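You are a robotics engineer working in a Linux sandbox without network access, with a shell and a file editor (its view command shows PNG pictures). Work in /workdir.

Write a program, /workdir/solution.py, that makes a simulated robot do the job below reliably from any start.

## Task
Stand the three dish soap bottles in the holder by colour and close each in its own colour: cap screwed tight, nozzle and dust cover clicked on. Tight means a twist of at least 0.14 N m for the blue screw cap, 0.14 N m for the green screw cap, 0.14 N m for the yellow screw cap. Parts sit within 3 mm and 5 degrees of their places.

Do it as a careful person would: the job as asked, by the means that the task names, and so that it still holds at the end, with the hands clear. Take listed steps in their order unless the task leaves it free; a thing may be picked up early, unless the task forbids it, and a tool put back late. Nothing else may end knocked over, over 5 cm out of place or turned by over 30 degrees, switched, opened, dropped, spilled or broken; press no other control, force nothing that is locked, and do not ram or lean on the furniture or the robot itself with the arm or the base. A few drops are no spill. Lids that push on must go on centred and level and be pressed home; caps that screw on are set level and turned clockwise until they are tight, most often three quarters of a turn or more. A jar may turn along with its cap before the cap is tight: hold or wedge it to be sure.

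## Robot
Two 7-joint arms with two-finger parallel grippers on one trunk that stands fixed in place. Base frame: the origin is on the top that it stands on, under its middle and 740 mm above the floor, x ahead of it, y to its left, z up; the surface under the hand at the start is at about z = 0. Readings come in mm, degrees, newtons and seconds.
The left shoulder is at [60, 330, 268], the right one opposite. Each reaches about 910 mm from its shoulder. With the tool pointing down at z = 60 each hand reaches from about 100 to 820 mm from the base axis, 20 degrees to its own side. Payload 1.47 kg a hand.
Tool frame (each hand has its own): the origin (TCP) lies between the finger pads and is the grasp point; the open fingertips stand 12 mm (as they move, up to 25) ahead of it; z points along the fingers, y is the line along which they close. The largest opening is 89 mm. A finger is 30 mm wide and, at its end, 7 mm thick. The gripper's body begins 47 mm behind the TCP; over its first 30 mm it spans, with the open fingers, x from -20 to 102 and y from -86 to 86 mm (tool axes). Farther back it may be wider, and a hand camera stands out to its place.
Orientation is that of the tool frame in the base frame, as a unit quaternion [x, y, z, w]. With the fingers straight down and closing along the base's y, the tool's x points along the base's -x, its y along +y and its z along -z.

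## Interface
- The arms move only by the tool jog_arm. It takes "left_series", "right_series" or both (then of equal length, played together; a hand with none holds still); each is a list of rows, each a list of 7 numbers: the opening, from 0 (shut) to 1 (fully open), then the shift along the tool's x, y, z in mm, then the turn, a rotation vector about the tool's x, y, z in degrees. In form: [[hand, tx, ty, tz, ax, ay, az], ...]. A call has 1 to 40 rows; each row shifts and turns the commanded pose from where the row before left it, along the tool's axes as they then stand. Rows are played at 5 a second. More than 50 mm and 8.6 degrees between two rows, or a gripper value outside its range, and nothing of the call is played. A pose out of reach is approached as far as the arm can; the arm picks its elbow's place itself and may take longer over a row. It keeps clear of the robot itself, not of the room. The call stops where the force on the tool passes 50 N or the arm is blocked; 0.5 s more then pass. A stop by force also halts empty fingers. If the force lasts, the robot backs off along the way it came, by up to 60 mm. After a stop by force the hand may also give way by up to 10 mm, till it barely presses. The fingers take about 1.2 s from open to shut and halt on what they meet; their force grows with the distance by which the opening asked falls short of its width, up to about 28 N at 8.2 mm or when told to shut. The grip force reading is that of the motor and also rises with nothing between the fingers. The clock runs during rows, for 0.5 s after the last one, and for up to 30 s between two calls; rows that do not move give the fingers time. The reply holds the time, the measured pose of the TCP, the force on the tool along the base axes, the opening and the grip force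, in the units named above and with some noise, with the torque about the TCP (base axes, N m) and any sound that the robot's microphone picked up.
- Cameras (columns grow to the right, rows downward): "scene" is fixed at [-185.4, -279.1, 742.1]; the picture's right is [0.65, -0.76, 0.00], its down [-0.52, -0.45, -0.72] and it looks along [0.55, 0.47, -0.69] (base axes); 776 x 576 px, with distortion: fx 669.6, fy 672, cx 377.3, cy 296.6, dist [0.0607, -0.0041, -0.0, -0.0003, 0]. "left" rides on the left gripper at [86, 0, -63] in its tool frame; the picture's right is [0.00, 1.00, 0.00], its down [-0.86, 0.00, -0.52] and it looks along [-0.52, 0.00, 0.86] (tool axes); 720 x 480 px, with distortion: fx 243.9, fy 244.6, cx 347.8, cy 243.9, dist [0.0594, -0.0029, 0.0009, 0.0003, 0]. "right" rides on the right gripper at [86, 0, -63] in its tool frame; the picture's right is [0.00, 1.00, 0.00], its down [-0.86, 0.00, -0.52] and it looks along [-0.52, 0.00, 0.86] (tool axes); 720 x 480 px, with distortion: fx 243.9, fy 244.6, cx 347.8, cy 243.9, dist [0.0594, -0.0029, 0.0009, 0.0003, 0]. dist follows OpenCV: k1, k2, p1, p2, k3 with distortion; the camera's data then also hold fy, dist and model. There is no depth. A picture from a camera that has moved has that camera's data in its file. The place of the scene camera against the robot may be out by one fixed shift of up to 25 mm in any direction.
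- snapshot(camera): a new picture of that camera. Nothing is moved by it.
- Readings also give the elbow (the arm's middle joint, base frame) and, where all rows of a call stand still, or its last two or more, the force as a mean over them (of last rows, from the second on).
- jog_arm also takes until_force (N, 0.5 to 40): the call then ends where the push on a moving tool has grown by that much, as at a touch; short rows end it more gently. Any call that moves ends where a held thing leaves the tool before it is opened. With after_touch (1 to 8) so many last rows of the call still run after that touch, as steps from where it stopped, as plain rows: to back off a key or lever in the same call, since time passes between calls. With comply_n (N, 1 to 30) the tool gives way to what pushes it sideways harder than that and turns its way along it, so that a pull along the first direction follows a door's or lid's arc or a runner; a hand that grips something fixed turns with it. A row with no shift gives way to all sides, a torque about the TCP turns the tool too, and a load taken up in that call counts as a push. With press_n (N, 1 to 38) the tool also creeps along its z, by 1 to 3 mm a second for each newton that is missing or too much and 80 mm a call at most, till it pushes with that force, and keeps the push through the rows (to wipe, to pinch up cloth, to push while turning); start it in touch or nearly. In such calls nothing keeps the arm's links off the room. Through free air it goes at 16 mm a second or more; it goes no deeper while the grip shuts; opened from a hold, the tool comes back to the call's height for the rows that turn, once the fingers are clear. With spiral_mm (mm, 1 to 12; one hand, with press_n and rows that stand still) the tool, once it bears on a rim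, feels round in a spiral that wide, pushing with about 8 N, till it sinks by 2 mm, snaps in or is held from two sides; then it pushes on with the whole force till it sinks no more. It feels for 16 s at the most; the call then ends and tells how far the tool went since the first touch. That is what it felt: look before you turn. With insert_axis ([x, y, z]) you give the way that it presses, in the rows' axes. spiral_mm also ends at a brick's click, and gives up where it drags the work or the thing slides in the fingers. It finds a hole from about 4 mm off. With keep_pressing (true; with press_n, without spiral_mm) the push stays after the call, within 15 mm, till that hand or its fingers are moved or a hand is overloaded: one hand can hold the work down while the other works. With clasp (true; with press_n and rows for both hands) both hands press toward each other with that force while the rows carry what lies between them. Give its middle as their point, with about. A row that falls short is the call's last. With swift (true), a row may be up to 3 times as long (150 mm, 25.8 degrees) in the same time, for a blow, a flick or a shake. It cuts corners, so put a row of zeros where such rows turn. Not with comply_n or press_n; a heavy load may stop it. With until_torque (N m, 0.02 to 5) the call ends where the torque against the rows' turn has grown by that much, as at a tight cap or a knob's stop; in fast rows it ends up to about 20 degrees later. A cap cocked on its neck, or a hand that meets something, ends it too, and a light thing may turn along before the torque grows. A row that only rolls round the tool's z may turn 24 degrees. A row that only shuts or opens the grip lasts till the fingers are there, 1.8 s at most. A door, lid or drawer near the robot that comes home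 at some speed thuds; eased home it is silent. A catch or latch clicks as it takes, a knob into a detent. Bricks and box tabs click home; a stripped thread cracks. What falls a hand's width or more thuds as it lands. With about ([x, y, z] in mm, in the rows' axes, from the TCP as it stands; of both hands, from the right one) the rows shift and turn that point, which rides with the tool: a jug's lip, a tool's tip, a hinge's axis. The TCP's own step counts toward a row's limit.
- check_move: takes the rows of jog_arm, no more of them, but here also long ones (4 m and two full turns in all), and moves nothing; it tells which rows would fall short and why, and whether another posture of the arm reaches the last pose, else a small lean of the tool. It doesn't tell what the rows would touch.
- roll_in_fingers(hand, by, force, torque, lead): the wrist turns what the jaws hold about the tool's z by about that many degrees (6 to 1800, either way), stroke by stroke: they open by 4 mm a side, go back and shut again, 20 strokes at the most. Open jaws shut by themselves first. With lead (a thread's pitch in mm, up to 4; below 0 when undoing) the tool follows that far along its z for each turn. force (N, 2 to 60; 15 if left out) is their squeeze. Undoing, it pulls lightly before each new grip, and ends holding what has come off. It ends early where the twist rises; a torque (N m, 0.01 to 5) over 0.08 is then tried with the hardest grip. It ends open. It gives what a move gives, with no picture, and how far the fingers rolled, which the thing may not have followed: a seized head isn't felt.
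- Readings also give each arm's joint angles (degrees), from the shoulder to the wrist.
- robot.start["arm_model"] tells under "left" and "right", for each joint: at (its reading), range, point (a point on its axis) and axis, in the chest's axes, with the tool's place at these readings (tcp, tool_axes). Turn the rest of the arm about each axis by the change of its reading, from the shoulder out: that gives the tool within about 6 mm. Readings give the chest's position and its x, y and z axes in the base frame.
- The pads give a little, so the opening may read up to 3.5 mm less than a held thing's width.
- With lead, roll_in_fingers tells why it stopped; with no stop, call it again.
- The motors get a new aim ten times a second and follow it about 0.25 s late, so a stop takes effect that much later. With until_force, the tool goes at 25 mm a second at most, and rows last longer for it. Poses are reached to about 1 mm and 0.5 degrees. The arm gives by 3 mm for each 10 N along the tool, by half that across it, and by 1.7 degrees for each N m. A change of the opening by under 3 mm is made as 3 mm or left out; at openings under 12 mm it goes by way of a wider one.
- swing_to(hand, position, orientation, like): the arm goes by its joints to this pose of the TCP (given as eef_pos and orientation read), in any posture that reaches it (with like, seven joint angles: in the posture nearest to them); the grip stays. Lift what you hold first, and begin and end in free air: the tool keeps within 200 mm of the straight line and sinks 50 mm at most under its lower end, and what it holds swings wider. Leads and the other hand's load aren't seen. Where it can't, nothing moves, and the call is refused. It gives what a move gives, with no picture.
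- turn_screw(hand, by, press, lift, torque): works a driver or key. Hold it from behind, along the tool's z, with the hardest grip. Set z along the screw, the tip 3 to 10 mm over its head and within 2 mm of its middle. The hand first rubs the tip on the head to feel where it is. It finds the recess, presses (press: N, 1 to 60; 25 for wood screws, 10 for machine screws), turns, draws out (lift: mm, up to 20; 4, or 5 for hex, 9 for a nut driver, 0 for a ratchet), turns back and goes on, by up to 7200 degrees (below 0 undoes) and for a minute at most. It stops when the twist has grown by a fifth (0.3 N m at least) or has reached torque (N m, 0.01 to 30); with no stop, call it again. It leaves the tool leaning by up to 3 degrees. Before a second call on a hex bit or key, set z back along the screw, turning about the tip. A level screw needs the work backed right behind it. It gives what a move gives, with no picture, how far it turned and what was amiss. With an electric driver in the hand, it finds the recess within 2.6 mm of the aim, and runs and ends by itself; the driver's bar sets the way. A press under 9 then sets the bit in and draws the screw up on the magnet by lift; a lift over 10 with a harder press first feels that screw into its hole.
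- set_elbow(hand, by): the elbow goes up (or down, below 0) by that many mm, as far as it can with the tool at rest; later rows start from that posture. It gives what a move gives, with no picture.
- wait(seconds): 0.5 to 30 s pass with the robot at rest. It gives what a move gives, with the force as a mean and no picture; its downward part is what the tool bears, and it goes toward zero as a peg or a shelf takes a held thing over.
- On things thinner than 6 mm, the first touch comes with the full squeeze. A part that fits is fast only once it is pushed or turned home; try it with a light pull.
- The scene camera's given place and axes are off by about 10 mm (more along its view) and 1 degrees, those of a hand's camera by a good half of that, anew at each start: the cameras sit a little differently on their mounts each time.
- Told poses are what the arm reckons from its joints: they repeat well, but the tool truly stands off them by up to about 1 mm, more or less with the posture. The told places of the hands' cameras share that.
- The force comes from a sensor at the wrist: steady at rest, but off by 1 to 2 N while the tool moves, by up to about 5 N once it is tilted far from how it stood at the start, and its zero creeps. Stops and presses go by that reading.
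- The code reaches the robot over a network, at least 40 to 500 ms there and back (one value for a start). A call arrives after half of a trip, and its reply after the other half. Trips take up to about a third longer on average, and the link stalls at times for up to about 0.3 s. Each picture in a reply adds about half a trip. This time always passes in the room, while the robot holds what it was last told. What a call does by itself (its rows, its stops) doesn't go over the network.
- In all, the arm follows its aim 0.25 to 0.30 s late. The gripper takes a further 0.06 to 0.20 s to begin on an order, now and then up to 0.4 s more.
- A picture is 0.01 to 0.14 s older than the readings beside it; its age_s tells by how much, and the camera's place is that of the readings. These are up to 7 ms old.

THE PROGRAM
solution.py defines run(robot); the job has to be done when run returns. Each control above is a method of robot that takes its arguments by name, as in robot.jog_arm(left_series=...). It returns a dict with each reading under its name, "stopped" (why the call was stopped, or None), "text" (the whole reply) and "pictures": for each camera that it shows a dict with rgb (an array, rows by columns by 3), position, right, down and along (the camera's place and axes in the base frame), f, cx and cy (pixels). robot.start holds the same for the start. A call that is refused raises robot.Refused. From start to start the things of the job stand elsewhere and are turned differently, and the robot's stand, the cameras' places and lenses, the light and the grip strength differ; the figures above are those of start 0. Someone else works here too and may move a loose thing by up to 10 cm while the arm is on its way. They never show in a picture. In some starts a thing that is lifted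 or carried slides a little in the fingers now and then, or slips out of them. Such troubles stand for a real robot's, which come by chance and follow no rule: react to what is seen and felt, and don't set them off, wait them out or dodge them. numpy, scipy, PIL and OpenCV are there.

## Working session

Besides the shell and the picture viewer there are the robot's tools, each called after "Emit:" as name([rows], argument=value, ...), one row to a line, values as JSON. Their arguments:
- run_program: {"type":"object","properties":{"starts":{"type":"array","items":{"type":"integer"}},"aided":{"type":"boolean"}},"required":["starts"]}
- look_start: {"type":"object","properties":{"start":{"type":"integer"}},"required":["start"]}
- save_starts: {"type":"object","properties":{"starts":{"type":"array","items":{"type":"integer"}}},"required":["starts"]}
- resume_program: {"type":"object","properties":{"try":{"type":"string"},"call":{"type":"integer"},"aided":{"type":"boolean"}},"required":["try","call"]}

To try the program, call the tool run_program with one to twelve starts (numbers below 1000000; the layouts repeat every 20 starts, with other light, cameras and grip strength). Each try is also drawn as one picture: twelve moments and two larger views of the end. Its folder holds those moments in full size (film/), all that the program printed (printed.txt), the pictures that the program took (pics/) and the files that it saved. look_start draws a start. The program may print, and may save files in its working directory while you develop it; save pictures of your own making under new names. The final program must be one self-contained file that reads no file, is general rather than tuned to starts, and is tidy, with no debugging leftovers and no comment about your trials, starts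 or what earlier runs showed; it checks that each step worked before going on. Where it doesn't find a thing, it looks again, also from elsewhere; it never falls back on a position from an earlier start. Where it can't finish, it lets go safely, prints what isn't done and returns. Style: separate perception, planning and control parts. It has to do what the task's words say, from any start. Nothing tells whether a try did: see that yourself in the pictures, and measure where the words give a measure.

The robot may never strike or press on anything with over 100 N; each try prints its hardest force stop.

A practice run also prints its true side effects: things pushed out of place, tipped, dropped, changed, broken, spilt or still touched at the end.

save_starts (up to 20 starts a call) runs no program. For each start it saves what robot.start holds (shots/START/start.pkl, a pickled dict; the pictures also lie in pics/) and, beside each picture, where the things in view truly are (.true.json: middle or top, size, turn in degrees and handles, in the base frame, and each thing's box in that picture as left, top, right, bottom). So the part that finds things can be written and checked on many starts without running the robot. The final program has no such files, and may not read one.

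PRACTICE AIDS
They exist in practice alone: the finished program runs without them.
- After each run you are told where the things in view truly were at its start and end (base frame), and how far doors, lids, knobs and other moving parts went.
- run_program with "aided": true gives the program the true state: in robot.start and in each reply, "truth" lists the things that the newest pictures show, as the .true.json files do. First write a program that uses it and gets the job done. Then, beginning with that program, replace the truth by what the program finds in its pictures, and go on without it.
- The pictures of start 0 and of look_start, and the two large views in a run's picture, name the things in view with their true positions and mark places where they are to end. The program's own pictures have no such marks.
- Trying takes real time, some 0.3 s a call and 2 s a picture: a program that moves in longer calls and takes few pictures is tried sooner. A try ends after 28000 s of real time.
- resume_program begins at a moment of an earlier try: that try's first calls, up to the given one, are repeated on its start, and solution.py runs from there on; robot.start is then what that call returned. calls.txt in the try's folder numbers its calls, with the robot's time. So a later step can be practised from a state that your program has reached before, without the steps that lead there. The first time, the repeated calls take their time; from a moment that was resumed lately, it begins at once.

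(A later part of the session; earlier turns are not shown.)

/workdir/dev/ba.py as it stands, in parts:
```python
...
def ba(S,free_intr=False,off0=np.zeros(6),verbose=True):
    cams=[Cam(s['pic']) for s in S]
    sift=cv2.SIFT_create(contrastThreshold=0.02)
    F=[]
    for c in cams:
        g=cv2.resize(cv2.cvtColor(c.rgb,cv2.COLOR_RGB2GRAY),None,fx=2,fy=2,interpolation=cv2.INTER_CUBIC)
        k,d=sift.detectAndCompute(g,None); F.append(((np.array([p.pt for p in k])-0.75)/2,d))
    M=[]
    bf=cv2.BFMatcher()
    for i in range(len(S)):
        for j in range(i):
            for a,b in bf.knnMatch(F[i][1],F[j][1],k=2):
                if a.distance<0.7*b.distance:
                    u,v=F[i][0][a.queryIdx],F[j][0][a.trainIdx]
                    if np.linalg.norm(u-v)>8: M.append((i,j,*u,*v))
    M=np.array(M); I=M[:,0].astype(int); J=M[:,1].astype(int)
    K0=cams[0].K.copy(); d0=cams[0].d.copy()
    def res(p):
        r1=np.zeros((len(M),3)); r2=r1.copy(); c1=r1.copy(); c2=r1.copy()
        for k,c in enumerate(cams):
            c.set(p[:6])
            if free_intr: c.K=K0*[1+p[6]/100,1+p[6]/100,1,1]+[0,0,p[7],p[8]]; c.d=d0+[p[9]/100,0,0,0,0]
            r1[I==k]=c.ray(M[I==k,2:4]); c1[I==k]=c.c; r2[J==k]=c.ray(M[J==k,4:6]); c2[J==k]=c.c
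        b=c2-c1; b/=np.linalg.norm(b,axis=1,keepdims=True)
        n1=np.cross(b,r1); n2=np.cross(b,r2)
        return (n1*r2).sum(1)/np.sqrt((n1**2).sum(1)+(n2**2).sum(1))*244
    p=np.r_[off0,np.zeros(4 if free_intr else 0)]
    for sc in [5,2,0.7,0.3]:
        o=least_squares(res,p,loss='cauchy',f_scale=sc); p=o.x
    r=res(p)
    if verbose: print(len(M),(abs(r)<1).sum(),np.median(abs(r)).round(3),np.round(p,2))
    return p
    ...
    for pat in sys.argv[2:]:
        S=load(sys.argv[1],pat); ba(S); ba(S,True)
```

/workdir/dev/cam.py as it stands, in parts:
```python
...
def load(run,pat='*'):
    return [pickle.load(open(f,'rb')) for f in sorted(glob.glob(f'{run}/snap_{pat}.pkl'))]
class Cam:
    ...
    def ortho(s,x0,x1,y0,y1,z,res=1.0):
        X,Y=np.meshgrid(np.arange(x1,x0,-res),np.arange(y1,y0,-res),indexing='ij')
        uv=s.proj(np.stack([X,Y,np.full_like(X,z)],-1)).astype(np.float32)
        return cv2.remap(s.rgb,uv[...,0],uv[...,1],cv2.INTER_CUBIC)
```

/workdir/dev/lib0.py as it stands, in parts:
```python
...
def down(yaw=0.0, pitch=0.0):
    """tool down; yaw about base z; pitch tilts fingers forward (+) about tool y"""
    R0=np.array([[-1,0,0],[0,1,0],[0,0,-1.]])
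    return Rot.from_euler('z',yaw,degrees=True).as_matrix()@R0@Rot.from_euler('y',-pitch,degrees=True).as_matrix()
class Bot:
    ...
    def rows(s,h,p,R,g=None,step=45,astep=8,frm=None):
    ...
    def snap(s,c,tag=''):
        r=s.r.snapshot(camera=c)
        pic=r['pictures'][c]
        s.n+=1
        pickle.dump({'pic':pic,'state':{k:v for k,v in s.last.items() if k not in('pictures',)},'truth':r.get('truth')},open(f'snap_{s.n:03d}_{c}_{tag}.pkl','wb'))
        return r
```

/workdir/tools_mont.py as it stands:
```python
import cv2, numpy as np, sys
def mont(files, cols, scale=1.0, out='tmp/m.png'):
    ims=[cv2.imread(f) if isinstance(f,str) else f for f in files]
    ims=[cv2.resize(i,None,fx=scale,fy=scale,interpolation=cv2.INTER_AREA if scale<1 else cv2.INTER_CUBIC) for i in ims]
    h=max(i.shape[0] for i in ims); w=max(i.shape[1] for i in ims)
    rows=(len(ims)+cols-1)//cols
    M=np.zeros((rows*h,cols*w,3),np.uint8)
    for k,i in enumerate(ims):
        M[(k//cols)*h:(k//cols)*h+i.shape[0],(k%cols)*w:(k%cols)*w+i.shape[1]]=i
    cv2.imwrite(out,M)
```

Emit:
run_program(starts=[4])

```text
start 4: the program ran to its end; ended at 48 s after 41 calls; force stops 0; side effects: none; picture: runs/004_start4/film.png
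truly, at the start (base frame, mm): blue dish soap bottle middle [429.0, -148.0, 69.0], turned -94.0 degrees; green dish soap bottle middle [312.0, 287.0, 69.0], turned -88.0 degrees; yellow dish soap bottle middle [419.0, 355.0, 69.0], turned 16.0 degrees; blue screw cap middle [186.0, 284.0, 18.0], turned 6.0 degrees; blue nozzle middle [287.0, -67.0, 9.0], turned 145.0 degrees; blue dust cover middle [322.0, 67.0, 13.0], turned -161.0 degrees; green screw cap middle [330.0, -167.0, 18.0], turned 24.0 degrees; green nozzle middle [201.0, 44.0, 9.0], turned -110.0 degrees; green dust cover middle [254.0, 3.0, 13.0], turned 31.0 degrees; yellow screw cap middle [333.0, 215.0, 18.0], turned 174.0 degrees; yellow nozzle middle [325.0, 13.0, 9.0], turned 15.0 degrees; yellow dust cover middle [208.0, 170.0, 13.0], turned 160.0 degrees; leaflet middle [595.0, 54.0, 133.0], turned -80.0 degrees; pump barrel middle [410.0, -285.0, 42.0], turned -90.0 degrees; ball cage middle [320.0, -285.0, 9.0], turned -90.0 degrees; gasket middle [387.0, -375.0, 19.0], turned -90.0 degrees
truly, at the end (base frame, mm): blue dish soap bottle middle [429.0, -148.0, 69.0], turned -94.0 degrees; green dish soap bottle middle [312.0, 287.0, 69.0], turned -88.0 degrees; yellow dish soap bottle middle [419.0, 355.0, 69.0], turned 16.0 degrees; blue nozzle middle [287.0, -67.0, 9.0], turned 145.0 degrees; blue dust cover middle [322.0, 67.0, 13.0], turned -161.0 degrees; green screw cap middle [330.0, -167.0, 18.0], turned 24.0 degrees; green nozzle middle [201.0, 44.0, 9.0], turned -110.0 degrees; green dust cover middle [254.0, 3.0, 13.0], turned 31.0 degrees; yellow screw cap middle [333.0, 215.0, 18.0], turned 174.0 degrees; yellow nozzle middle [325.0, 13.0, 9.0], turned 15.0 degrees;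 yellow dust cover middle [208.0, 170.0, 13.0], turned 160.0 degrees; leaflet middle [595.0, 54.0, 133.0], turned -80.0 degrees; pump barrel middle [410.0, -285.0, 42.0], turned -90.0 degrees; gasket middle [387.0, -375.0, 19.0], turned -90.0 degrees; valve ball middle [325.0, -375.0, 19.0], turned -90.0 degrees; ball cage middle [320.0, -285.0, 9.0], turned -90.0 degrees
ped None
    right t 22.7 want [370  20 110] err [-0.1  0.3  0.3] [-0.11  0.34  0.46] F [0.1, 0.3, -0.1] T [-0.04, -0.01, 0.0] w 88.8 0.0 q [31.5, 9.7, 17.3, 126.4, -3.7, 44.7, -129.2]
>> jog_arm {} pics [] stopped None
    right t 24.2 want [340  30 250] err [-0.9 -0.2 -0.1] [ 0.23  0.11 -0.23] F [0.2, -0.2, -0.2] T [0.03, 0.02, -0.01] w 88.8 0.0 q [32.1, -3.8, 19.5, 117.3, 1.5, 66.2, -128.9]
>> jog_arm {} pics [] stopped None
    right t 27.3 want [ 400 -300  300] err [1.2 0.5 0. ] [-0.11  0.   -0.11] F [0.3, 0.0, -0.1] T [0.01, 0.03, -0.01] w 88.8 0.0 q [17.7, -27.2, -10.1, 130.5, -4.8, 76.4, -170.1]
>> jog_arm {} pics [] stopped None
    left t 30.3 want [360  60 260] err [0.7 1.1 1.2] [ 0.   -0.11 -0.11] F [0.3, 0.1, 0.3] T [-0.03, 0.05, 0.01] w 88.8 0.0 q [76.7, -16.6, -31.4, 125.9, -9.3, 68.5, -130.3]
>> jog_arm {} pics [] stopped None
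    left t 31.6 want [360  40 190] err [-0.4  0.5 -0.5] [0.   0.11 0.23] F [-0.3, -0.2, 0.4] T [0.01, -0.02, 0.01] w 88.8 0.1 q [77.2, -8.8, -32.2, 131.7, -5.5, 56.0, -131.4]
>> jog_arm {} pics [] stopped None
    left t 34.7 want [360  40 190] err [-0.7 -1.5  0.6] [ 0.06 -0.1  -0.1 ] F [-0.1, 0.2, 0.0] T [-0.03, 0.0, 0.01] w 88.8 0.1 q [70.4, -8.1, -25.4, 131.4, -4.3, 55.9, -72.4]
>> jog_arm {} pics [] stopped None
    left t 36.8 want [360  40 190] err [ 0.2 -0.2 -0.3] [ 0.09 -0.07  0.36] F [0.1, 0.3, 0.0] T [-0.06, 0.02, 0.0] w 88.8 0.1 q [69.2, -8.0, -24.5, 131.5, -4.1, 55.9, -22.4]
>> jog_arm {} pics [] stopped None
    left t 39.0 want [360  40 200] err [0.1 0.4 0.1] [-0.34  0.06 -0.39] F [-0.2, -0.1, -0.4] T [0.0, -0.04, 0.01] w 88.8 0.1 q [63.8, -8.8, -19.3, 130.8, -3.1, 57.3, 26.0]
>> jog_arm {} pics [] stopped None
    left t 41.7 want [360  40 200] err [0.6 0.2 0. ] [0.01 0.02 0.08] F [0.5, 0.8, -0.2] T [-0.1, 0.03, -0.02] w 88.8 0.0 q [82.4, -24.7, -44.9, 146.3, 4.0, 35.8, -54.9]
>> jog_arm {} pics [] stopped None
    left t 44.8 want [360  40 200] err [ 0.4  0.6 -0.3] [0.   0.07 0.  ] F [-0.1, 0.4, 0.0] T [-0.05, -0.02, 0.04] w 88.8 0.0 q [147.8, -24.4, -103.2, 112.2, -5.8, 79.9, -131.1]
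>> jog_arm {} pics [] stopped None
    left t 46.7 want [360  20 240] err [ 0.1 -0.3  0.2] [-0.17  0.02 -0.09] F [-0.1, 0.2, -0.3] T [-0.05, -0.03, 0.0] w 88.8 0.0 q [104.5, -24.7, -48.8, 133.2, -35.2, 57.6, -115.6]
>> jog_arm {} pics [] stopped None
    left t 48.1 want [370  20 110] err [-0.1  0.6  1. ] [0.46 0.34 0.11] F [0.3, -0.3, 0.0] T [-0.01, 0.02, 0.0] w 88.8 0.0 q [111.4, 11.0, -67.0, 132.4, 14.3, 44.7, -145.6]
```

```bash
cd /workdir; cat /tmp/bash_jobs.1000/bf79ed50387b/stdout | tail -4; python3 - <<'E'
import re
s=open('dev/ba.py').read()
s=s.replace("sift=cv2.SIFT_create(contrastThreshold=0.02)","sift=cv2.SIFT_create(1200,contrastThreshold=0.02)")
s=s.replace("if np.linalg.norm(u-v)>8:","if np.linalg.norm(u-v)>8:")
s=s.replace("return (n1*r2).sum(1)/np.sqrt((n1**2).sum(1)+(n2**2).sum(1))*244","return (n1*r2).sum(1)/np.sqrt((n1**2).sum(1)+(n2**2).sum(1))*244*(1+p[6]/100 if free_intr else 1)")
s=s.replace("o=least_squares(res,p,loss='cauchy',f_scale=sc); p=o.x","o=least_squares(res,p,loss='cauchy',f_scale=sc,max_nfev=15,bounds=(-30,30)); p=o.x")
s=s.replace("for sc in [5,2,0.7,0.3]:","for sc in ([1,0.3] if free_intr else [5,2,0.7,0.3]):")
s=s.replace("ba(S); ba(S,True)","p=ba(S); ba(S,True,p)")
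open('dev/ba.py','w').write(s)
E
export OMP_NUM_THREADS=1 OPENBLAS_NUM_THREADS=1; time timeout 300 python3 dev/ba.py runs/004_start4 '*right*' '*left*';  time timeout 200 python3 dev/ba.py runs/003_start0 '*right*' '*left*'
```

```text
  2.13600000e+01 -7.80300000e+01  3.64736320e+07 -1.16937008e+06
  1.23464820e+05  7.69971760e+05]
1169 496 4.94 [ 6.   -0.15  0.28 -0.52  0.45 -0.17]
1169 498 5.235 [ 6.05 -1.27 -1.2  -0.37  0.44 -0.16  0.4  -0.54 -0.67  0.15]
2448 1565 0.382 [ -1.61   1.51 -19.16  -0.42   0.04  -0.04]
2448 1562 0.379 [ -1.46   1.32 -20.63  -0.41   0.08  -0.07   0.54   0.33  -0.28   0.07]
2400 1400 0.466 [ 6.28  0.67 -4.49  0.14 -0.11  0.03]
2400 1403 0.42 [ 5.38 -0.46  0.69  0.28 -0.09 -0.05 -1.74 -0.69 -1.45 -0.94]
4251 1724 7.579 [ 6.65 -1.23  0.64 -0.65  0.35 -0.21]
4251 1722 7.609 [ 6.28 -1.41  0.75 -0.6   0.3  -0.2  -0.21 -0.71 -0.47 -0.02]
2176 1525 0.237 [ 0.52  2.95  5.65 -0.1   0.24  0.45]
2176 1530 0.238 [ 0.1   2.74  1.97 -0.17  0.07  0.36  1.02 -1.51  0.51  0.98]
real	0m33.436s
user	0m31.151s
sys	0m1.884s

real	0m37.997s
user	0m41.108s
sys	0m1.392s
```

```bash
cd /workdir; export OMP_NUM_THREADS=1 OPENBLAS_NUM_THREADS=1; python3 - <<'E'
import sys; sys.path.insert(0,'dev')
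from cam import *
from tools_mont import mont
S=load('runs/003_start0','*right*')
off=np.array([6.65,-1.23,0.64,-0.65,0.35,-0.21])
cams=[Cam(s['pic'],off) for s in S]
ims=[]
for z in [40,44,48]:
    a=[cams[k].ortho(350,460,-140,200,z,0.5).astype(float) for k in [1,4,6]]
    ims.append(np.mean(a,0).astype(np.uint8)[...,::-1])
ims.append(cams[10].ortho(350,460,-140,200,44,0.5)[...,::-1])
ims.append(cams[6].ortho(350,460,-140,200,6,0.5)[...,::-1])
ims.append(cams[0].ortho(350,460,-140,200,6,0.5)[...,::-1])
mont(ims,2,1.2,'tmp/m0.png')
E
```

```text
(no output)
```

View /workdir/tmp/m0.png

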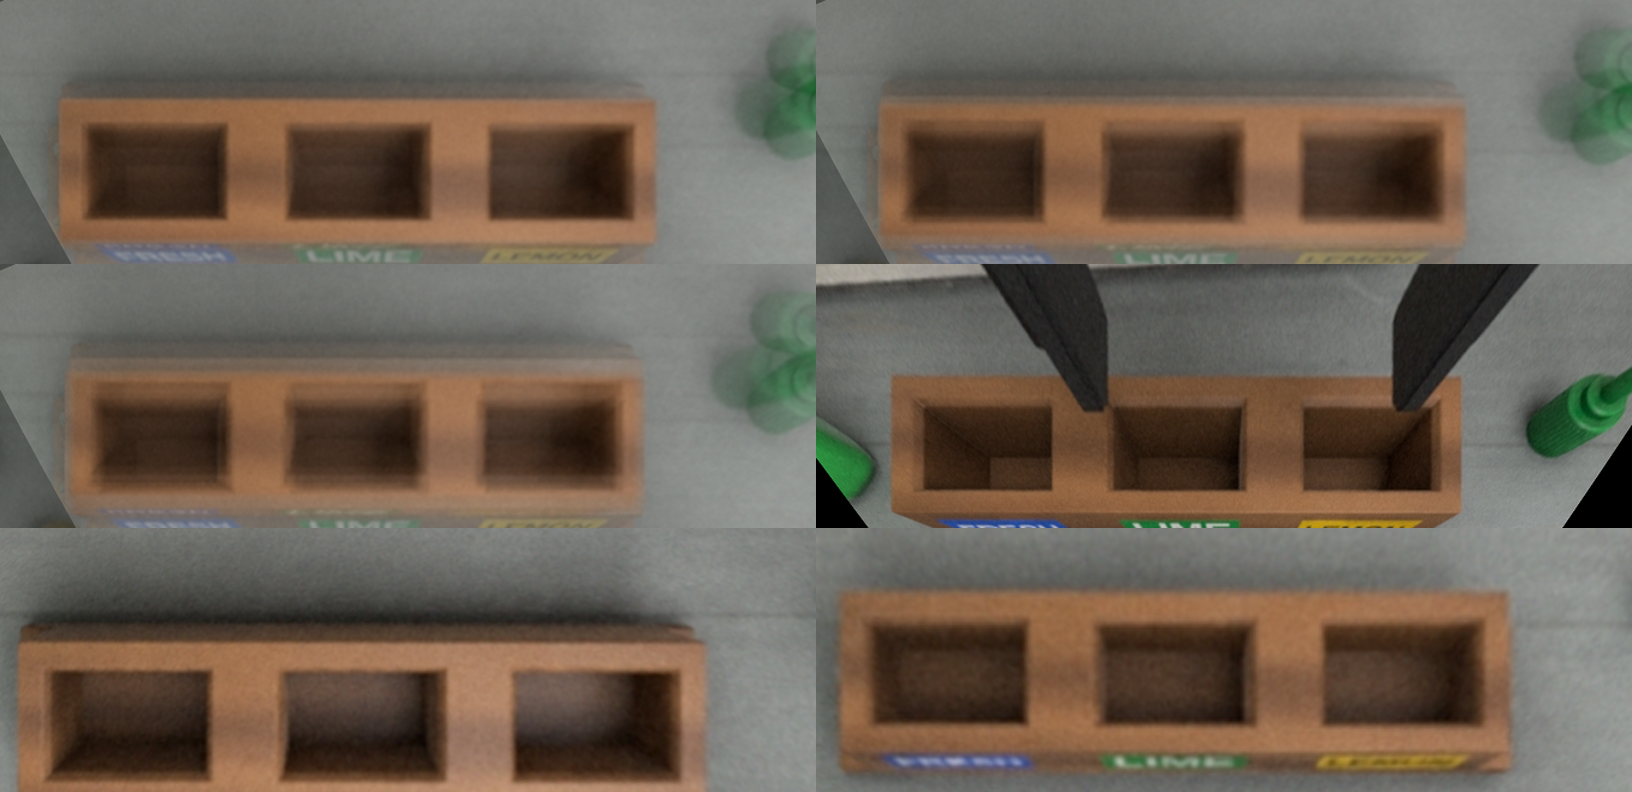

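```bash
cd /workdir; export OMP_NUM_THREADS=1 OPENBLAS_NUM_THREADS=1; python3 - <<'E'
import sys; sys.path.insert(0,'dev')
from cam import *
from tools_mont import mont
S=load('runs/003_start0','*right*')
off=np.array([6.65,-1.23,0.64,-0.65,0.35,-0.21])
cams=[Cam(s['pic'],off) for s in S]
def g(a): return (255*(a/255.)**0.6).astype(np.uint8)[...,::-1]
ims=[g(cams[k].ortho(345,430,-60,80,40,0.2)) for k in [9,10,11,12]]
mont(ims,2,1.0,'tmp/m0.png')
E
```

```text
(no output)
```

View /workdir/tmp/m0.png

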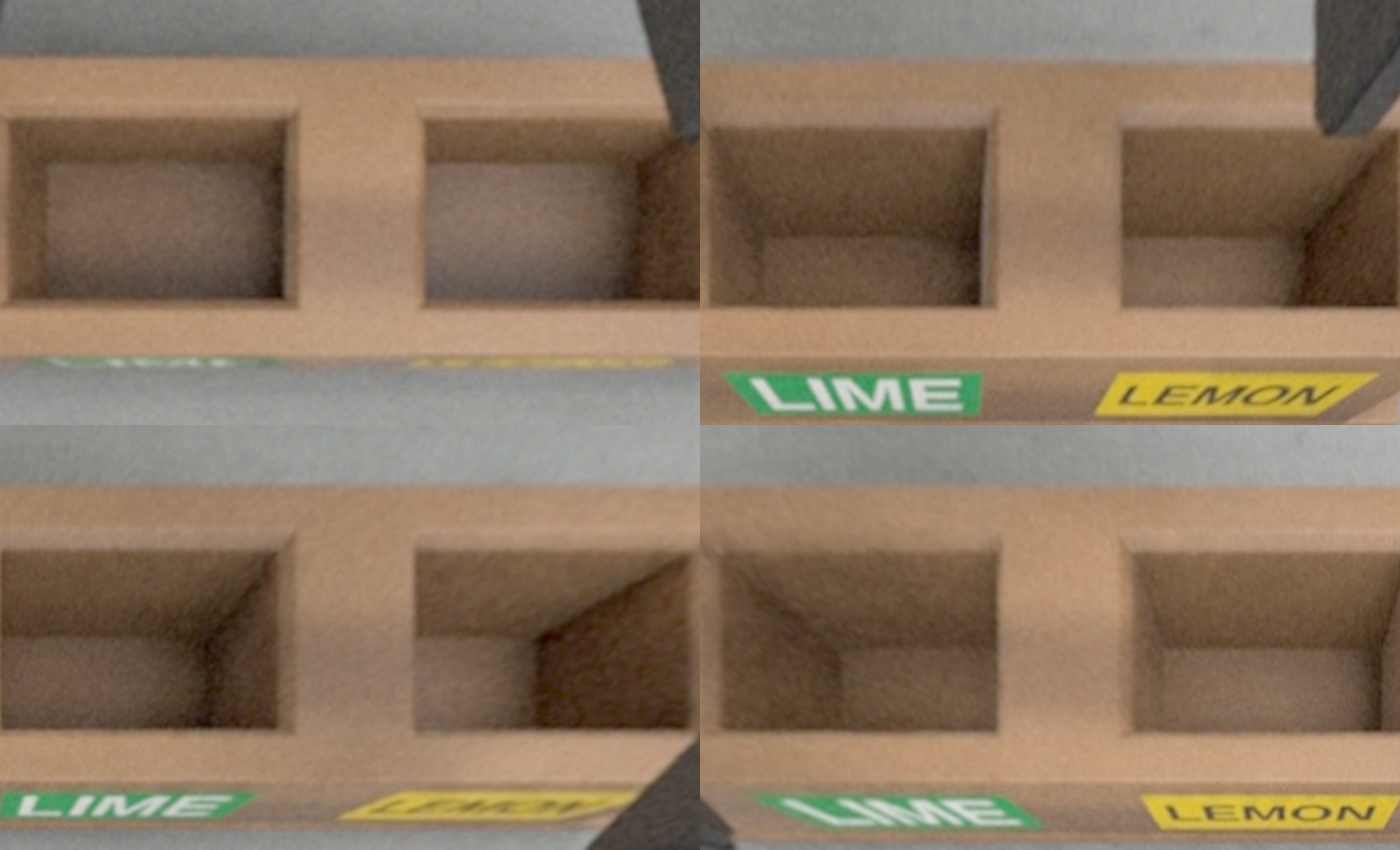

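```bash
cd /workdir; cat dev/lib0.py > solution.py; cat >> solution.py <<'E'
def run(robot):
    b=Bot(robot)
    def show(tag,r,h='right'): print(tag,r['t'],r[h+'_eef_pos'],r[h+'_orientation'],r[h+'_gripper_width'],r[h+'_finger_force'],r[h+'_force'],r[h+'_torque'])
    def call(n,**k): return b.call(n,verbose=False,**k)
    for p,y in [([360,20,220],0),([300,-60,180],-50),([389,50,200],-90)]:
        p=np.array(p,float)
        show('move',call('jog_arm',right_series=b.rows('right',p,down(y))))
        show('wait',call('wait',seconds=0.5))
        show('zero',call('jog_arm',right_series=[[1,0,0,0,0,0,0]]))
        for i in range(3): show('corr',call('jog_arm',right_series=b.rows('right',p,down(y))))
    print('steps of 0.3 along tool y')
    for i in range(5): show('s',call('jog_arm',right_series=[[1,0,0.3,0,0,0,0]]))
    for i in range(5): show('s',call('jog_arm',right_series=[[1,0,-0.3,0,0,0,0]]))
    print('out and back')
    for i in range(3):
        show('o',call('jog_arm',right_series=[[1,0,0,20,0,0,0]]))
        show('b',call('jog_arm',right_series=[[1,0,0,-20,0,0,0]]))
    for g in [0.8,0.6,0.5,0.4,0.3,0.2,0.0,0.3,1.0]:
        show('g%.1f'%g,call('jog_arm',right_series=[[g,0,0,0,0,0,0]])); b.snap('right','g%d'%(g*100))
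E
```

```text
(no output)
```

Emit:
run_program(starts=[0])

```text
start 0: the program ran to its end; ended at 53 s after 52 calls; force stops 0; side effects: none; picture: runs/005_start0/film.png
truly, at the start (base frame, mm): blue dish soap bottle middle [261.0, -121.0, 69.0], turned -115.0 degrees; green dish soap bottle middle [413.0, 267.0, 69.0], turned 55.0 degrees; yellow dish soap bottle middle [382.0, 373.0, 69.0], turned -43.0 degrees; blue screw cap middle [311.0, 326.0, 18.0], turned -68.0 degrees; blue nozzle middle [165.0, -101.0, 9.0], turned 86.0 degrees; blue dust cover middle [155.0, 150.0, 13.0], turned -84.0 degrees; green screw cap middle [431.0, -169.0, 18.0], turned -109.0 degrees; green nozzle middle [90.0, 109.0, 9.0], turned 19.0 degrees; green dust cover middle [226.0, 80.0, 13.0], turned 13.0 degrees; yellow screw cap middle [313.0, 198.0, 18.0], turned -101.0 degrees; yellow nozzle middle [289.0, -46.0, 9.0], turned -115.0 degrees; yellow dust cover middle [253.0, 180.0, 13.0], turned -158.0 degrees; pump barrel middle [410.0, -285.0, 42.0], turned -90.0 degrees; ball cage middle [320.0, -285.0, 9.0], turned -90.0 degrees; leaflet middle [617.0, 144.0, 133.0], turned -86.0 degrees; gasket middle [387.0, -375.0, 19.0], turned -90.0 degrees
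truly, at the end (base frame, mm): blue dish soap bottle middle [261.0, -121.0, 69.0], turned -115.0 degrees; green dish soap bottle middle [413.0, 267.0, 69.0], turned 55.0 degrees; yellow dish soap bottle middle [382.0, 373.0, 69.0], turned -43.0 degrees; blue screw cap middle [311.0, 326.0, 18.0], turned -68.0 degrees; blue nozzle middle [165.0, -101.0, 9.0], turned 86.0 degrees; blue dust cover middle [155.0, 150.0, 13.0], turned -84.0 degrees; green screw cap middle [431.0, -169.0, 18.0], turned -109.0 degrees; green nozzle middle [90.0, 109.0, 9.0], turned 19.0 degrees; green dust cover middle [226.0, 80.0, 13.0], turned 13.0 degrees; yellow screw cap middle [313.0, 198.0, 18.0], turned -101.0 degrees; yellow nozzle middle [289.0, -46.0, 9.0], turned -115.0 degrees; yellow dust cover middle [253.0, 180.0, 13.0], turned -158.0 degrees; leaflet middle [617.0, 144.0, 133.0], turned -86.0 degrees; pump barrel middle [410.0, -285.0, 42.0], turned -90.0 degrees; ball cage middle [320.0, -285.0, 9.0], turned -90.0 degrees
200.6] [0.706, 0.708, -0.003, -0.001] 88.8 0.2 [-0.2, 0.0, -0.2] [0.0, -0.03, 0.0]
s 23.9 [390.2, 50.1, 200.7] [0.706, 0.708, -0.004, -0.001] 88.8 0.1 [-0.2, -0.1, -0.2] [0.01, -0.03, 0.0]
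s 24.9 [390.1, 50.2, 200.8] [0.706, 0.708, -0.003, 0.0] 88.8 0.1 [-0.2, -0.2, -0.1] [0.02, -0.02, 0.0]
s 25.9 [390.1, 50.2, 200.8] [0.706, 0.708, -0.003, 0.0] 88.8 0.0 [-0.1, 0.0, -0.1] [0.01, -0.02, 0.0]
s 26.9 [390.1, 50.2, 200.8] [0.706, 0.708, -0.003, 0.0] 88.8 0.1 [0.0, -0.1, -0.1] [0.01, 0.01, 0.0]
s 27.9 [390.1, 50.2, 200.8] [0.706, 0.708, -0.003, 0.0] 88.8 0.1 [-0.1, -0.2, -0.2] [0.03, -0.01, 0.0]
s 28.8 [390.1, 50.2, 200.8] [0.706, 0.708, -0.003, 0.0] 88.8 0.0 [-0.1, 0.1, -0.2] [-0.01, -0.01, -0.01]
s 29.8 [388.9, 50.4, 200.6] [0.705, 0.709, -0.003, 0.0] 88.8 0.1 [-0.1, -0.1, -0.1] [0.01, -0.01, 0.0]
s 30.8 [389.0, 50.4, 200.6] [0.706, 0.708, -0.003, 0.0] 88.8 0.1 [0.1, -0.2, -0.2] [0.02, 0.02, 0.0]
out and back
o 31.8 [389.1, 50.3, 181.0] [0.705, 0.709, -0.003, 0.0] 88.8 0.0 [0.1, -0.2, 0.0] [0.03, 0.01, -0.01]
b 32.8 [388.7, 50.0, 201.1] [0.706, 0.708, -0.003, 0.0] 88.8 0.1 [-0.1, -0.4, -0.3] [0.05, -0.01, 0.0]
o 33.8 [388.8, 50.2, 181.3] [0.705, 0.709, -0.004, -0.001] 88.8 0.1 [-0.2, 0.0, -0.1] [0.0, -0.02, 0.0]
b 34.8 [388.6, 49.9, 200.9] [0.706, 0.708, -0.003, -0.001] 88.8 0.0 [0.0, 0.1, -0.1] [-0.01, 0.0, 0.0]
o 35.7 [388.6, 50.4, 180.7] [0.705, 0.709, -0.003, -0.001] 88.8 0.0 [-0.1, 0.3, -0.2] [-0.05, -0.02, 0.0]
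b 36.9 [388.9, 50.7, 201.2] [0.706, 0.708, -0.003, -0.001] 88.8 0.1 [0.1, -0.2, -0.1] [0.03, 0.02, -0.01]
g0.8 38.2 [388.9, 50.7, 201.0] [0.706, 0.708, -0.003, -0.001] 70.8 0.1 [0.0, 0.3, -0.1] [-0.04, 0.01, 0.0]
g0.6 40.0 [388.9, 50.7, 201.0] [0.706, 0.708, -0.003, -0.001] 52.8 0.0 [0.0, 0.0, -0.1] [-0.01, 0.01, 0.0]
g0.5 41.8 [388.9, 50.7, 201.0] [0.706, 0.708, -0.003, -0.001] 44.0 0.2 [0.0, 0.0, 0.0] [0.0, 0.01, 0.0]
g0.4 43.5 [388.9, 50.7, 201.0] [0.706, 0.708, -0.003, -0.001] 36.0 0.1 [0.1, 0.1, -0.1] [-0.02, 0.02, 0.0]
g0.3 45.1 [388.9, 50.7, 201.0] [0.706, 0.708, -0.003, -0.001] 26.8 0.1 [0.2, 0.1, -0.1] [-0.02, 0.02, 0.0]
g0.2 46.9 [388.9, 50.7, 201.0] [0.706, 0.708, -0.003, -0.001] 18.0 0.0 [0.1, 0.0, -0.1] [0.01, 0.03, 0.0]
g0.0 48.6 [388.9, 50.7, 201.0] [0.706, 0.708, -0.003, -0.001] 0.0 22.1 [0.1, -0.1, -0.3] [0.01, 0.02, 0.0]
g0.3 50.6 [388.9, 50.7, 201.0] [0.706, 0.708, -0.003, -0.001] 26.8 0.0 [0.2, 0.0, -0.2] [0.0, 0.03, 0.0]
g1.0 52.7 [388.9, 50.7, 200.9] [0.706, 0.708, -0.003, -0.001] 88.4 0.0 [0.2, -0.2, 0.0] [0.02, 0.03, 0.0]
```

```bash
cd /workdir; cat runs/005*/printed.txt
```

```text
move 1.5 [360.0, 20.9, 219.9] [0.0, 1.0, -0.001, 0.001] 88.8 0.1 [0.1, 0.2, 0.2] [-0.02, 0.0, -0.01]
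wait 2.8 [360.1, 20.2, 219.9] [0.0, 1.0, 0.0, 0.0] 88.8 0.0 [0.1, -0.1, -0.2] [0.03, 0.01, 0.0]
zero 3.8 [360.1, 20.2, 219.9] [0.0, 1.0, 0.0, 0.0] 88.8 0.1 [0.0, -0.2, -0.2] [0.03, 0.0, 0.0]
corr 4.8 [360.2, 20.2, 219.9] [0.0, 1.0, 0.0, 0.0] 88.8 0.1 [-0.1, 0.1, -0.1] [-0.01, -0.02, 0.0]
corr 5.7 [359.5, 19.6, 219.6] [0.0, 1.0, 0.0, 0.0] 88.8 0.1 [-0.1, 0.1, -0.2] [-0.02, -0.01, -0.01]
corr 6.7 [360.2, 20.2, 220.6] [0.0, 1.0, 0.0, 0.0] 88.8 0.1 [-0.3, -0.1, -0.1] [0.01, -0.03, 0.0]
move 8.9 [299.8, -60.2, 180.0] [0.422, 0.907, 0.001, 0.002] 88.8 0.1 [-0.4, -0.2, -0.1] [0.03, -0.05, 0.0]
wait 10.1 [300.3, -60.1, 179.8] [0.42, 0.907, 0.001, 0.001] 88.8 0.1 [0.0, -0.3, -0.1] [0.04, -0.01, 0.0]
zero 11.1 [300.3, -60.2, 179.9] [0.42, 0.907, 0.001, 0.001] 88.8 0.0 [0.0, -0.4, -0.1] [0.06, 0.0, 0.0]
corr 12.1 [300.3, -60.2, 179.8] [0.424, 0.906, 0.0, 0.001] 88.8 0.1 [-0.1, -0.1, 0.1] [0.01, -0.02, 0.0]
corr 13.1 [299.5, -59.5, 179.8] [0.424, 0.906, 0.0, 0.001] 88.8 0.1 [-0.2, 0.1, -0.3] [-0.01, -0.03, 0.0]
corr 14.1 [300.7, -60.5, 181.0] [0.424, 0.906, -0.001, -0.004] 88.8 0.0 [-0.1, 0.0, -0.3] [-0.01, -0.02, 0.0]
move 15.8 [388.1, 51.4, 199.5] [0.706, 0.708, -0.001, -0.001] 88.8 0.0 [0.2, -0.2, -0.1] [0.04, 0.02, 0.01]
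wait 17.0 [387.9, 50.7, 199.3] [0.706, 0.708, 0.001, -0.001] 88.8 0.1 [-0.2, -0.2, -0.2] [0.03, -0.04, 0.0]
zero 18.0 [387.9, 50.8, 199.3] [0.706, 0.708, 0.001, -0.001] 88.8 0.0 [0.0, -0.1, -0.1] [0.02, -0.01, 0.0]
corr 19.0 [388.7, 50.1, 200.5] [0.706, 0.708, 0.001, -0.001] 88.8 0.0 [0.0, -0.3, -0.2] [0.04, 0.0, 0.0]
corr 20.0 [389.4, 49.4, 199.1] [0.708, 0.706, 0.001, 0.004] 88.8 0.1 [-0.1, -0.1, -0.1] [0.01, -0.02, 0.0]
corr 21.0 [388.8, 50.3, 200.5] [0.706, 0.708, -0.003, -0.001] 88.8 0.1 [-0.1, -0.2, -0.1] [0.03, -0.02, 0.0]
steps of 0.3 along tool y
s 22.0 [388.9, 50.4, 200.6] [0.706, 0.708, -0.003, -0.001] 88.8 0.1 [-0.3, 0.0, -0.3] [0.01, -0.04, 0.0]
s 22.9 [388.9, 50.4, 200.6] [0.706, 0.708, -0.003, -0.001] 88.8 0.2 [-0.2, 0.0, -0.2] [0.0, -0.03, 0.0]
s 23.9 [390.2, 50.1, 200.7] [0.706, 0.708, -0.004, -0.001] 88.8 0.1 [-0.2, -0.1, -0.2] [0.01, -0.03, 0.0]
s 24.9 [390.1, 50.2, 200.8] [0.706, 0.708, -0.003, 0.0] 88.8 0.1 [-0.2, -0.2, -0.1] [0.02, -0.02, 0.0]
s 25.9 [390.1, 50.2, 200.8] [0.706, 0.708, -0.003, 0.0] 88.8 0.0 [-0.1, 0.0, -0.1] [0.01, -0.02, 0.0]
s 26.9 [390.1, 50.2, 200.8] [0.706, 0.708, -0.003, 0.0] 88.8 0.1 [0.0, -0.1, -0.1] [0.01, 0.01, 0.0]
s 27.9 [390.1, 50.2, 200.8] [0.706, 0.708, -0.003, 0.0] 88.8 0.1 [-0.1, -0.2, -0.2] [0.03, -0.01, 0.0]
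s 28.8 [390.1, 50.2, 200.8] [0.706, 0.708, -0.003, 0.0] 88.8 0.0 [-0.1, 0.1, -0.2] [-0.01, -0.01, -0.01]
s 29.8 [388.9, 50.4, 200.6] [0.705, 0.709, -0.003, 0.0] 88.8 0.1 [-0.1, -0.1, -0.1] [0.01, -0.01, 0.0]
s 30.8 [389.0, 50.4, 200.6] [0.706, 0.708, -0.003, 0.0] 88.8 0.1 [0.1, -0.2, -0.2] [0.02, 0.02, 0.0]
out and back
o 31.8 [389.1, 50.3, 181.0] [0.705, 0.709, -0.003, 0.0] 88.8 0.0 [0.1, -0.2, 0.0] [0.03, 0.01, -0.01]
b 32.8 [388.7, 50.0, 201.1] [0.706, 0.708, -0.003, 0.0] 88.8 0.1 [-0.1, -0.4, -0.3] [0.05, -0.01, 0.0]
o 33.8 [388.8, 50.2, 181.3] [0.705, 0.709, -0.004, -0.001] 88.8 0.1 [-0.2, 0.0, -0.1] [0.0, -0.02, 0.0]
b 34.8 [388.6, 49.9, 200.9] [0.706, 0.708, -0.003, -0.001] 88.8 0.0 [0.0, 0.1, -0.1] [-0.01, 0.0, 0.0]
o 35.7 [388.6, 50.4, 180.7] [0.705, 0.709, -0.003, -0.001] 88.8 0.0 [-0.1, 0.3, -0.2] [-0.05, -0.02, 0.0]
b 36.9 [388.9, 50.7, 201.2] [0.706, 0.708, -0.003, -0.001] 88.8 0.1 [0.1, -0.2, -0.1] [0.03, 0.02, -0.01]
g0.8 38.2 [388.9, 50.7, 201.0] [0.706, 0.708, -0.003, -0.001] 70.8 0.1 [0.0, 0.3, -0.1] [-0.04, 0.01, 0.0]
g0.6 40.0 [388.9, 50.7, 201.0] [0.706, 0.708, -0.003, -0.001] 52.8 0.0 [0.0, 0.0, -0.1] [-0.01, 0.01, 0.0]
g0.5 41.8 [388.9, 50.7, 201.0] [0.706, 0.708, -0.003, -0.001] 44.0 0.2 [0.0, 0.0, 0.0] [0.0, 0.01, 0.0]
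g0.4 43.5 [388.9, 50.7, 201.0] [0.706, 0.708, -0.003, -0.001] 36.0 0.1 [0.1, 0.1, -0.1] [-0.02, 0.02, 0.0]
g0.3 45.1 [388.9, 50.7, 201.0] [0.706, 0.708, -0.003, -0.001] 26.8 0.1 [0.2, 0.1, -0.1] [-0.02, 0.02, 0.0]
g0.2 46.9 [388.9, 50.7, 201.0] [0.706, 0.708, -0.003, -0.001] 18.0 0.0 [0.1, 0.0, -0.1] [0.01, 0.03, 0.0]
g0.0 48.6 [388.9, 50.7, 201.0] [0.706, 0.708, -0.003, -0.001] 0.0 22.1 [0.1, -0.1, -0.3] [0.01, 0.02, 0.0]
g0.3 50.6 [388.9, 50.7, 201.0] [0.706, 0.708, -0.003, -0.001] 26.8 0.0 [0.2, 0.0, -0.2] [0.0, 0.03, 0.0]
g1.0 52.7 [388.9, 50.7, 200.9] [0.706, 0.708, -0.003, -0.001] 88.4 0.0 [0.2, -0.2, 0.0] [0.02, 0.03, 0.0]
```

```bash
cd /workdir; cat > dev/lib1.py <<'E'
import numpy as np, cv2, pickle, time, os
from scipy.spatial.transform import Rotation as Rot
def down(yaw=0.0, pitch=0.0):
    R0=np.array([[-1,0,0],[0,1,0],[0,0,-1.]])
    return Rot.from_euler('z',yaw,degrees=True).as_matrix()@R0@Rot.from_euler('y',-pitch,degrees=True).as_matrix()
class Bot:
    def __init__(s,robot):
        s.r=robot; s.last=dict(robot.start); s.n=0
        s.grip={h:(0 if s.last[h+'_finger_force']>5 else min(1.0,s.last[h+'_gripper_width']/88.8)) for h in ('left','right')}
        s.cmd={h:s.pose(h) for h in ('left','right')}
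    def pose(s,h):
        return np.array(s.last[h+'_eef_pos'],float), Rot.from_quat(s.last[h+'_orientation']).as_matrix()
    def rows(s,h,p,R,g=None,step=45,astep=8):
        p0,R0=s.cmd[h]
        if g is not None: s.grip[h]=g
        rv=Rot.from_matrix(R0.T@R).as_rotvec()
        n=max(1,int(np.ceil(max(np.linalg.norm(p-p0)/step,np.degrees(np.linalg.norm(rv))/astep))))
        out=[]
        for i in range(n):
            Ri=R0@Rot.from_rotvec(rv*i/n).as_matrix()
            out.append([s.grip[h]]+list(Ri.T@(p-p0)/n)+list(np.degrees(rv)/n))
        s.cmd[h]=(p,R)
        return [[float(x) for x in r] for r in out]
    def call(s,name,h,**k):
        r=getattr(s.r,name)(**k)
        if 'left_eef_pos' in r: s.last={**s.last,**r}
        if r.get('stopped') or name!='jog_arm' or len(k)>1: s.cmd[h]=s.pose(h)
        extra=[l for l in r['text'].split('\n') if not l.startswith(('left_','right_','chest','t:','left joints','right joints'))]
        p,R=s.pose(h)
        print(name[:4],h[0],r.get('t'),{a:b for a,b in k.items() if 'series' not in a and a!='hand'} or '',p,'yaw%.1f'%np.degrees(np.arctan2(-R[0,1],R[1,1])),'F',r[h+'_force'],'T',r[h+'_torque'],'w',r[h+'_gripper_width'],r[h+'_finger_force'],'q7',r[h+'_joint angles'][6],r['stopped'] or '',extra or '')
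        return r
    def move(s,h,p,yaw=None,g=None,step=45,astep=8,pitch=0,still=0,**k):
        R=s.cmd[h][1] if yaw is None else down(yaw,pitch)
        rows=s.rows(h,np.array(p,float),R,g,step,astep)+[[s.grip[h],0,0,0,0,0,0]]*still
        while rows:
            r=s.call('jog_arm',h,**{h+'_series':rows[:40]},**k); rows=rows[40:]
        return r
    def jog(s,h,rows,**k):
        s.grip[h]=rows[-1][0]
        return s.call('jog_arm',h,**{h+'_series':rows},**k)
    def open(s,h,w):
        return s.jog(h,[[min(1,w/88.8),0,0,0,0,0,0]])
    def snap(s,c,tag=''):
        r=s.r.snapshot(camera=c)
        pic=r['pictures'][c]
        s.n+=1
        s.truth={t['name']:t for t in r.get('truth') or []}
        pickle.dump({'pic':pic,'state':{k:v for k,v in s.last.items() if k not in('pictures',)},'truth':r.get('truth')},open(f'snap_{s.n:03d}_{c}_{tag}.pkl','wb'))
        return r
    def tell(s,*names):
        for n,t in s.truth.items():
            if any(x in n for x in names): print('   TRUTH',{k:v for k,v in t.items() if k not in('box',)})
POCK={'blue':(389.4,134.4),'green':(389,50.4),'yellow':(388.6,-33.6)}
E
cat dev/lib1.py > solution.py; cat >> solution.py <<'E'
def run(robot):
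    b=Bot(robot)
    for h,c,(x,y),psi,to in [('right','blue',(261,-121),-115,-90.3),('left','green',(413,267),55,89.7),('left','yellow',(382,373),137,89.7)]:
        if c=='green':
            b.move('right',[350,-250,330],-60)
            print(robot.swing_to(hand='left',position=[380,300,320],orientation=list(Rot.from_matrix(down(60)).as_quat()),like=[5,-30,0,130,0,75,-115])['text'][:330])
            b.last.update(robot.wait(seconds=0.5)); b.cmd['left']=b.pose('left')
        b.move(h,[x,y,280],psi,g=0.7)
        b.move(h,[x,y,180],still=2); b.snap(h,c+'pre')
        b.move(h,[x,y,108],still=2); b.snap(h,c+'at')
        b.open(h,0); b.snap(h,c+'grip')
        b.move(h,[x,y,280]); b.call('wait',h,seconds=0.5)
        X,Y=POCK[c]
        b.move(h,[X,Y,280],to); b.move(h,[X,Y,155],still=2); b.snap(h,c+'over'); b.snap('scene'); b.tell(c+' dish')
        b.move(h,[X,Y,105],step=10,until_force=8)
        b.snap(h,c+'in'); b.tell(c+' dish')
        b.open(h,55)
        p=b.cmd[h][0].copy(); p[2]=190; b.move(h,p,still=2); b.snap(h,c+'done'); b.tell(c+' dish')
        p[2]=280; b.move(h,p)
    h='left'
    x,y=311,326
    b.move(h,[x,y,280],90,g=0.6); b.move(h,[x,y,70],still=2); b.snap(h,'cappre')
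    b.move(h,[x,y,28.5],still=2); b.snap(h,'capat'); b.open(h,0); b.snap(h,'capgrip'); b.tell('blue screw')
    b.move(h,[x,y,230]); X,Y=POCK['blue']
    b.move(h,[X,Y,230],90); b.move(h,[X,Y,190],still=2); b.snap(h,'capover'); b.tell('blue screw','blue dish')
    b.move(h,[X,Y,150],step=5,until_force=3); b.snap(h,'captouch'); b.tell('blue screw','blue dish')
E
```

```text
(no output)
```

Emit:
run_program(starts=[0], aided=true)

```text
start 0: the program ran to its end; ended at 104 s after 73 calls; force stops 0; side effects: pp blue cap is still touched; picture: runs/006_start0/film.png
truly, at the start (base frame, mm): blue dish soap bottle middle [261.0, -121.0, 69.0], turned -115.0 degrees; green dish soap bottle middle [413.0, 267.0, 69.0], turned 55.0 degrees; yellow dish soap bottle middle [382.0, 373.0, 69.0], turned -43.0 degrees; blue screw cap middle [311.0, 326.0, 18.0], turned -68.0 degrees; blue nozzle middle [165.0, -101.0, 9.0], turned 86.0 degrees; blue dust cover middle [155.0, 150.0, 13.0], turned -84.0 degrees; green screw cap middle [431.0, -169.0, 18.0], turned -109.0 degrees; green nozzle middle [90.0, 109.0, 9.0], turned 19.0 degrees; green dust cover middle [226.0, 80.0, 13.0], turned 13.0 degrees; yellow screw cap middle [313.0, 198.0, 18.0], turned -101.0 degrees; yellow nozzle middle [289.0, -46.0, 9.0], turned -115.0 degrees; yellow dust cover middle [253.0, 180.0, 13.0], turned -158.0 degrees; pump barrel middle [410.0, -285.0, 42.0], turned -90.0 degrees; ball cage middle [320.0, -285.0, 9.0], turned -90.0 degrees; leaflet middle [617.0, 144.0, 133.0], turned -86.0 degrees; gasket middle [387.0, -375.0, 19.0], turned -90.0 degrees
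truly, at the end (base frame, mm): blue dish soap bottle middle [390.0, 134.0, 77.0], turned -91.0 degrees; green dish soap bottle middle [390.0, 51.0, 77.0], turned 90.0 degrees; yellow dish soap bottle middle [390.0, -35.0, 77.0], turned -90.0 degrees; blue screw cap middle [390.0, 134.0, 153.0], turned -68.0 degrees; blue nozzle middle [165.0, -101.0, 9.0], turned 86.0 degrees; blue dust cover middle [155.0, 150.0, 13.0], turned -84.0 degrees; green screw cap middle [431.0, -169.0, 18.0], turned -109.0 degrees; green nozzle middle [90.0, 109.0, 9.0], turned 19.0 degrees; green dust cover middle [226.0, 80.0, 13.0], turned 13.0 degrees; yellow screw cap middle [313.0, 198.0, 18.0], turned -101.0 degrees; yellow nozzle middle [289.0, -46.0, 9.0], turned -115.0 degrees; yellow dust cover middle [253.0, 180.0, 13.0], turned -158.0 degrees; leaflet middle [617.0, 144.0, 133.0], turned -86.0 degrees; pump barrel middle [410.0, -285.0, 42.0], turned -90.0 degrees; ball cage middle [320.0, -285.0, 9.0], turned -90.0 degrees; valve ball middle [325.0, -375.0, 19.0], turned -90.0 degrees
], 'size': [56.0, 36.0, 138.0], 'yaw': -90.0, 'tilt': 0, 'foot_top_z': [8.0, 146.0]}
jog_ l 82.7  [389.3 -32.6 116.6] yaw89.7 F [-0.3, 0.1, 0.0] T [-0.02, -0.05, 0.01] w 55.6 0.1 q7 -36.7  
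jog_ l 84.3  [389.1 -33.7 189.9] yaw89.7 F [-0.2, -0.1, 0.2] T [0.01, -0.03, 0.0] w 55.6 0.1 q7 -39.7  
   TRUTH {'name': 'yellow dish soap bottle', 'centre': [390.0, -35.0, 77.0], 'size': [56.0, 36.0, 138.0], 'yaw': -90.0, 'tilt': 0, 'foot_top_z': [8.0, 146.0]}
jog_ l 85.8  [388.9 -34.3 279.8] yaw89.7 F [0.0, 0.4, 0.0] T [-0.05, 0.0, 0.01] w 55.6 0.1 q7 -41.5  
jog_ l 88.4  [309.3 326.2 281.4] yaw90.0 F [-0.2, 0.1, 0.2] T [0.0, -0.04, 0.0] w 52.4 0.1 q7 -84.7  
jog_ l 90.6  [309.5 327.4  72.4] yaw90.0 F [-0.2, 0.0, 0.0] T [0.0, -0.04, 0.0] w 52.4 0.0 q7 -84.4  
jog_ l 92.3  [310.8 327.3  30.9] yaw90.0 F [-0.1, -0.1, 0.3] T [0.0, -0.02, 0.0] w 52.4 0.1 q7 -84.4  
jog_ l 94.3  [310.8 327.3  30.9] yaw90.0 F [-0.1, -0.1, 0.3] T [0.0, -0.01, 0.0] w 30.8 27.4 q7 -84.4  
   TRUTH {'name': 'blue screw cap', 'centre': [311.0, 326.0, 18.0], 'size': [31.0, 31.0, 36.0], 'yaw': -68.0, 'tilt': 0, 'foot_top_z': [0.0, 36.0]}
jog_ l 96.5  [309.3 326.  231.5] yaw90.0 F [-0.5, 0.1, -0.3] T [-0.03, -0.06, -0.01] w 30.8 28.1 q7 -84.8  
jog_ l 99.0  [389.4 135.3 230.9] yaw90.0 F [-0.2, 0.0, 0.0] T [0.0, -0.03, 0.0] w 30.8 27.8 q7 -62.5  
jog_ l 101.2  [389.  134.3 190.8] yaw90.0 F [-0.2, -0.2, 0.1] T [-0.01, -0.03, -0.01] w 30.8 27.9 q7 -62.0  
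   TRUTH {'name': 'blue dish soap bottle', 'centre': [390.0, 136.0, 77.0], 'size': [56.0, 36.0, 138.0], 'yaw': -90.0, 'tilt': 0, 'foot_top_z': [8.0, 146.0]}
   TRUTH {'name': 'blue screw cap', 'centre': [390.0, 133.0, 178.0], 'size': [31.0, 31.0, 36.0], 'yaw': -68.0, 'tilt': 0, 'foot_top_z': [160.0, 196.0]}
jog_ l 103.7 {'until_force': 3} [389.5 135.3 165.4] yaw90.0 F [-0.2, 0.5, 0.8] T [0.01, -0.09, 0.02] w 30.8 28.2 q7 -61.6 stopped in row 7 (left hand): the force on the tool changed by as much as was asked; the commanded pose now lies on the row's line, as far along as the tool got ["stopped in row 7 (left hand): the force on the tool changed by as much as was asked; the commanded pose now lies on the row's line, as far along as the tool got"]
   TRUTH {'name': 'blue dish soap bottle', 'centre': [390.0, 134.0, 77.0], 'size': [56.0, 36.0, 138.0], 'yaw': -91.0, 'tilt': 0, 'foot_top_z': [8.0, 146.0]}
   TRUTH {'name': 'blue screw cap', 'centre': [390.0, 134.0, 153.0], 'size': [31.0, 31.0, 36.0], 'yaw': -68.0, 'tilt': 0, 'foot_top_z': [135.0, 171.0]}
```

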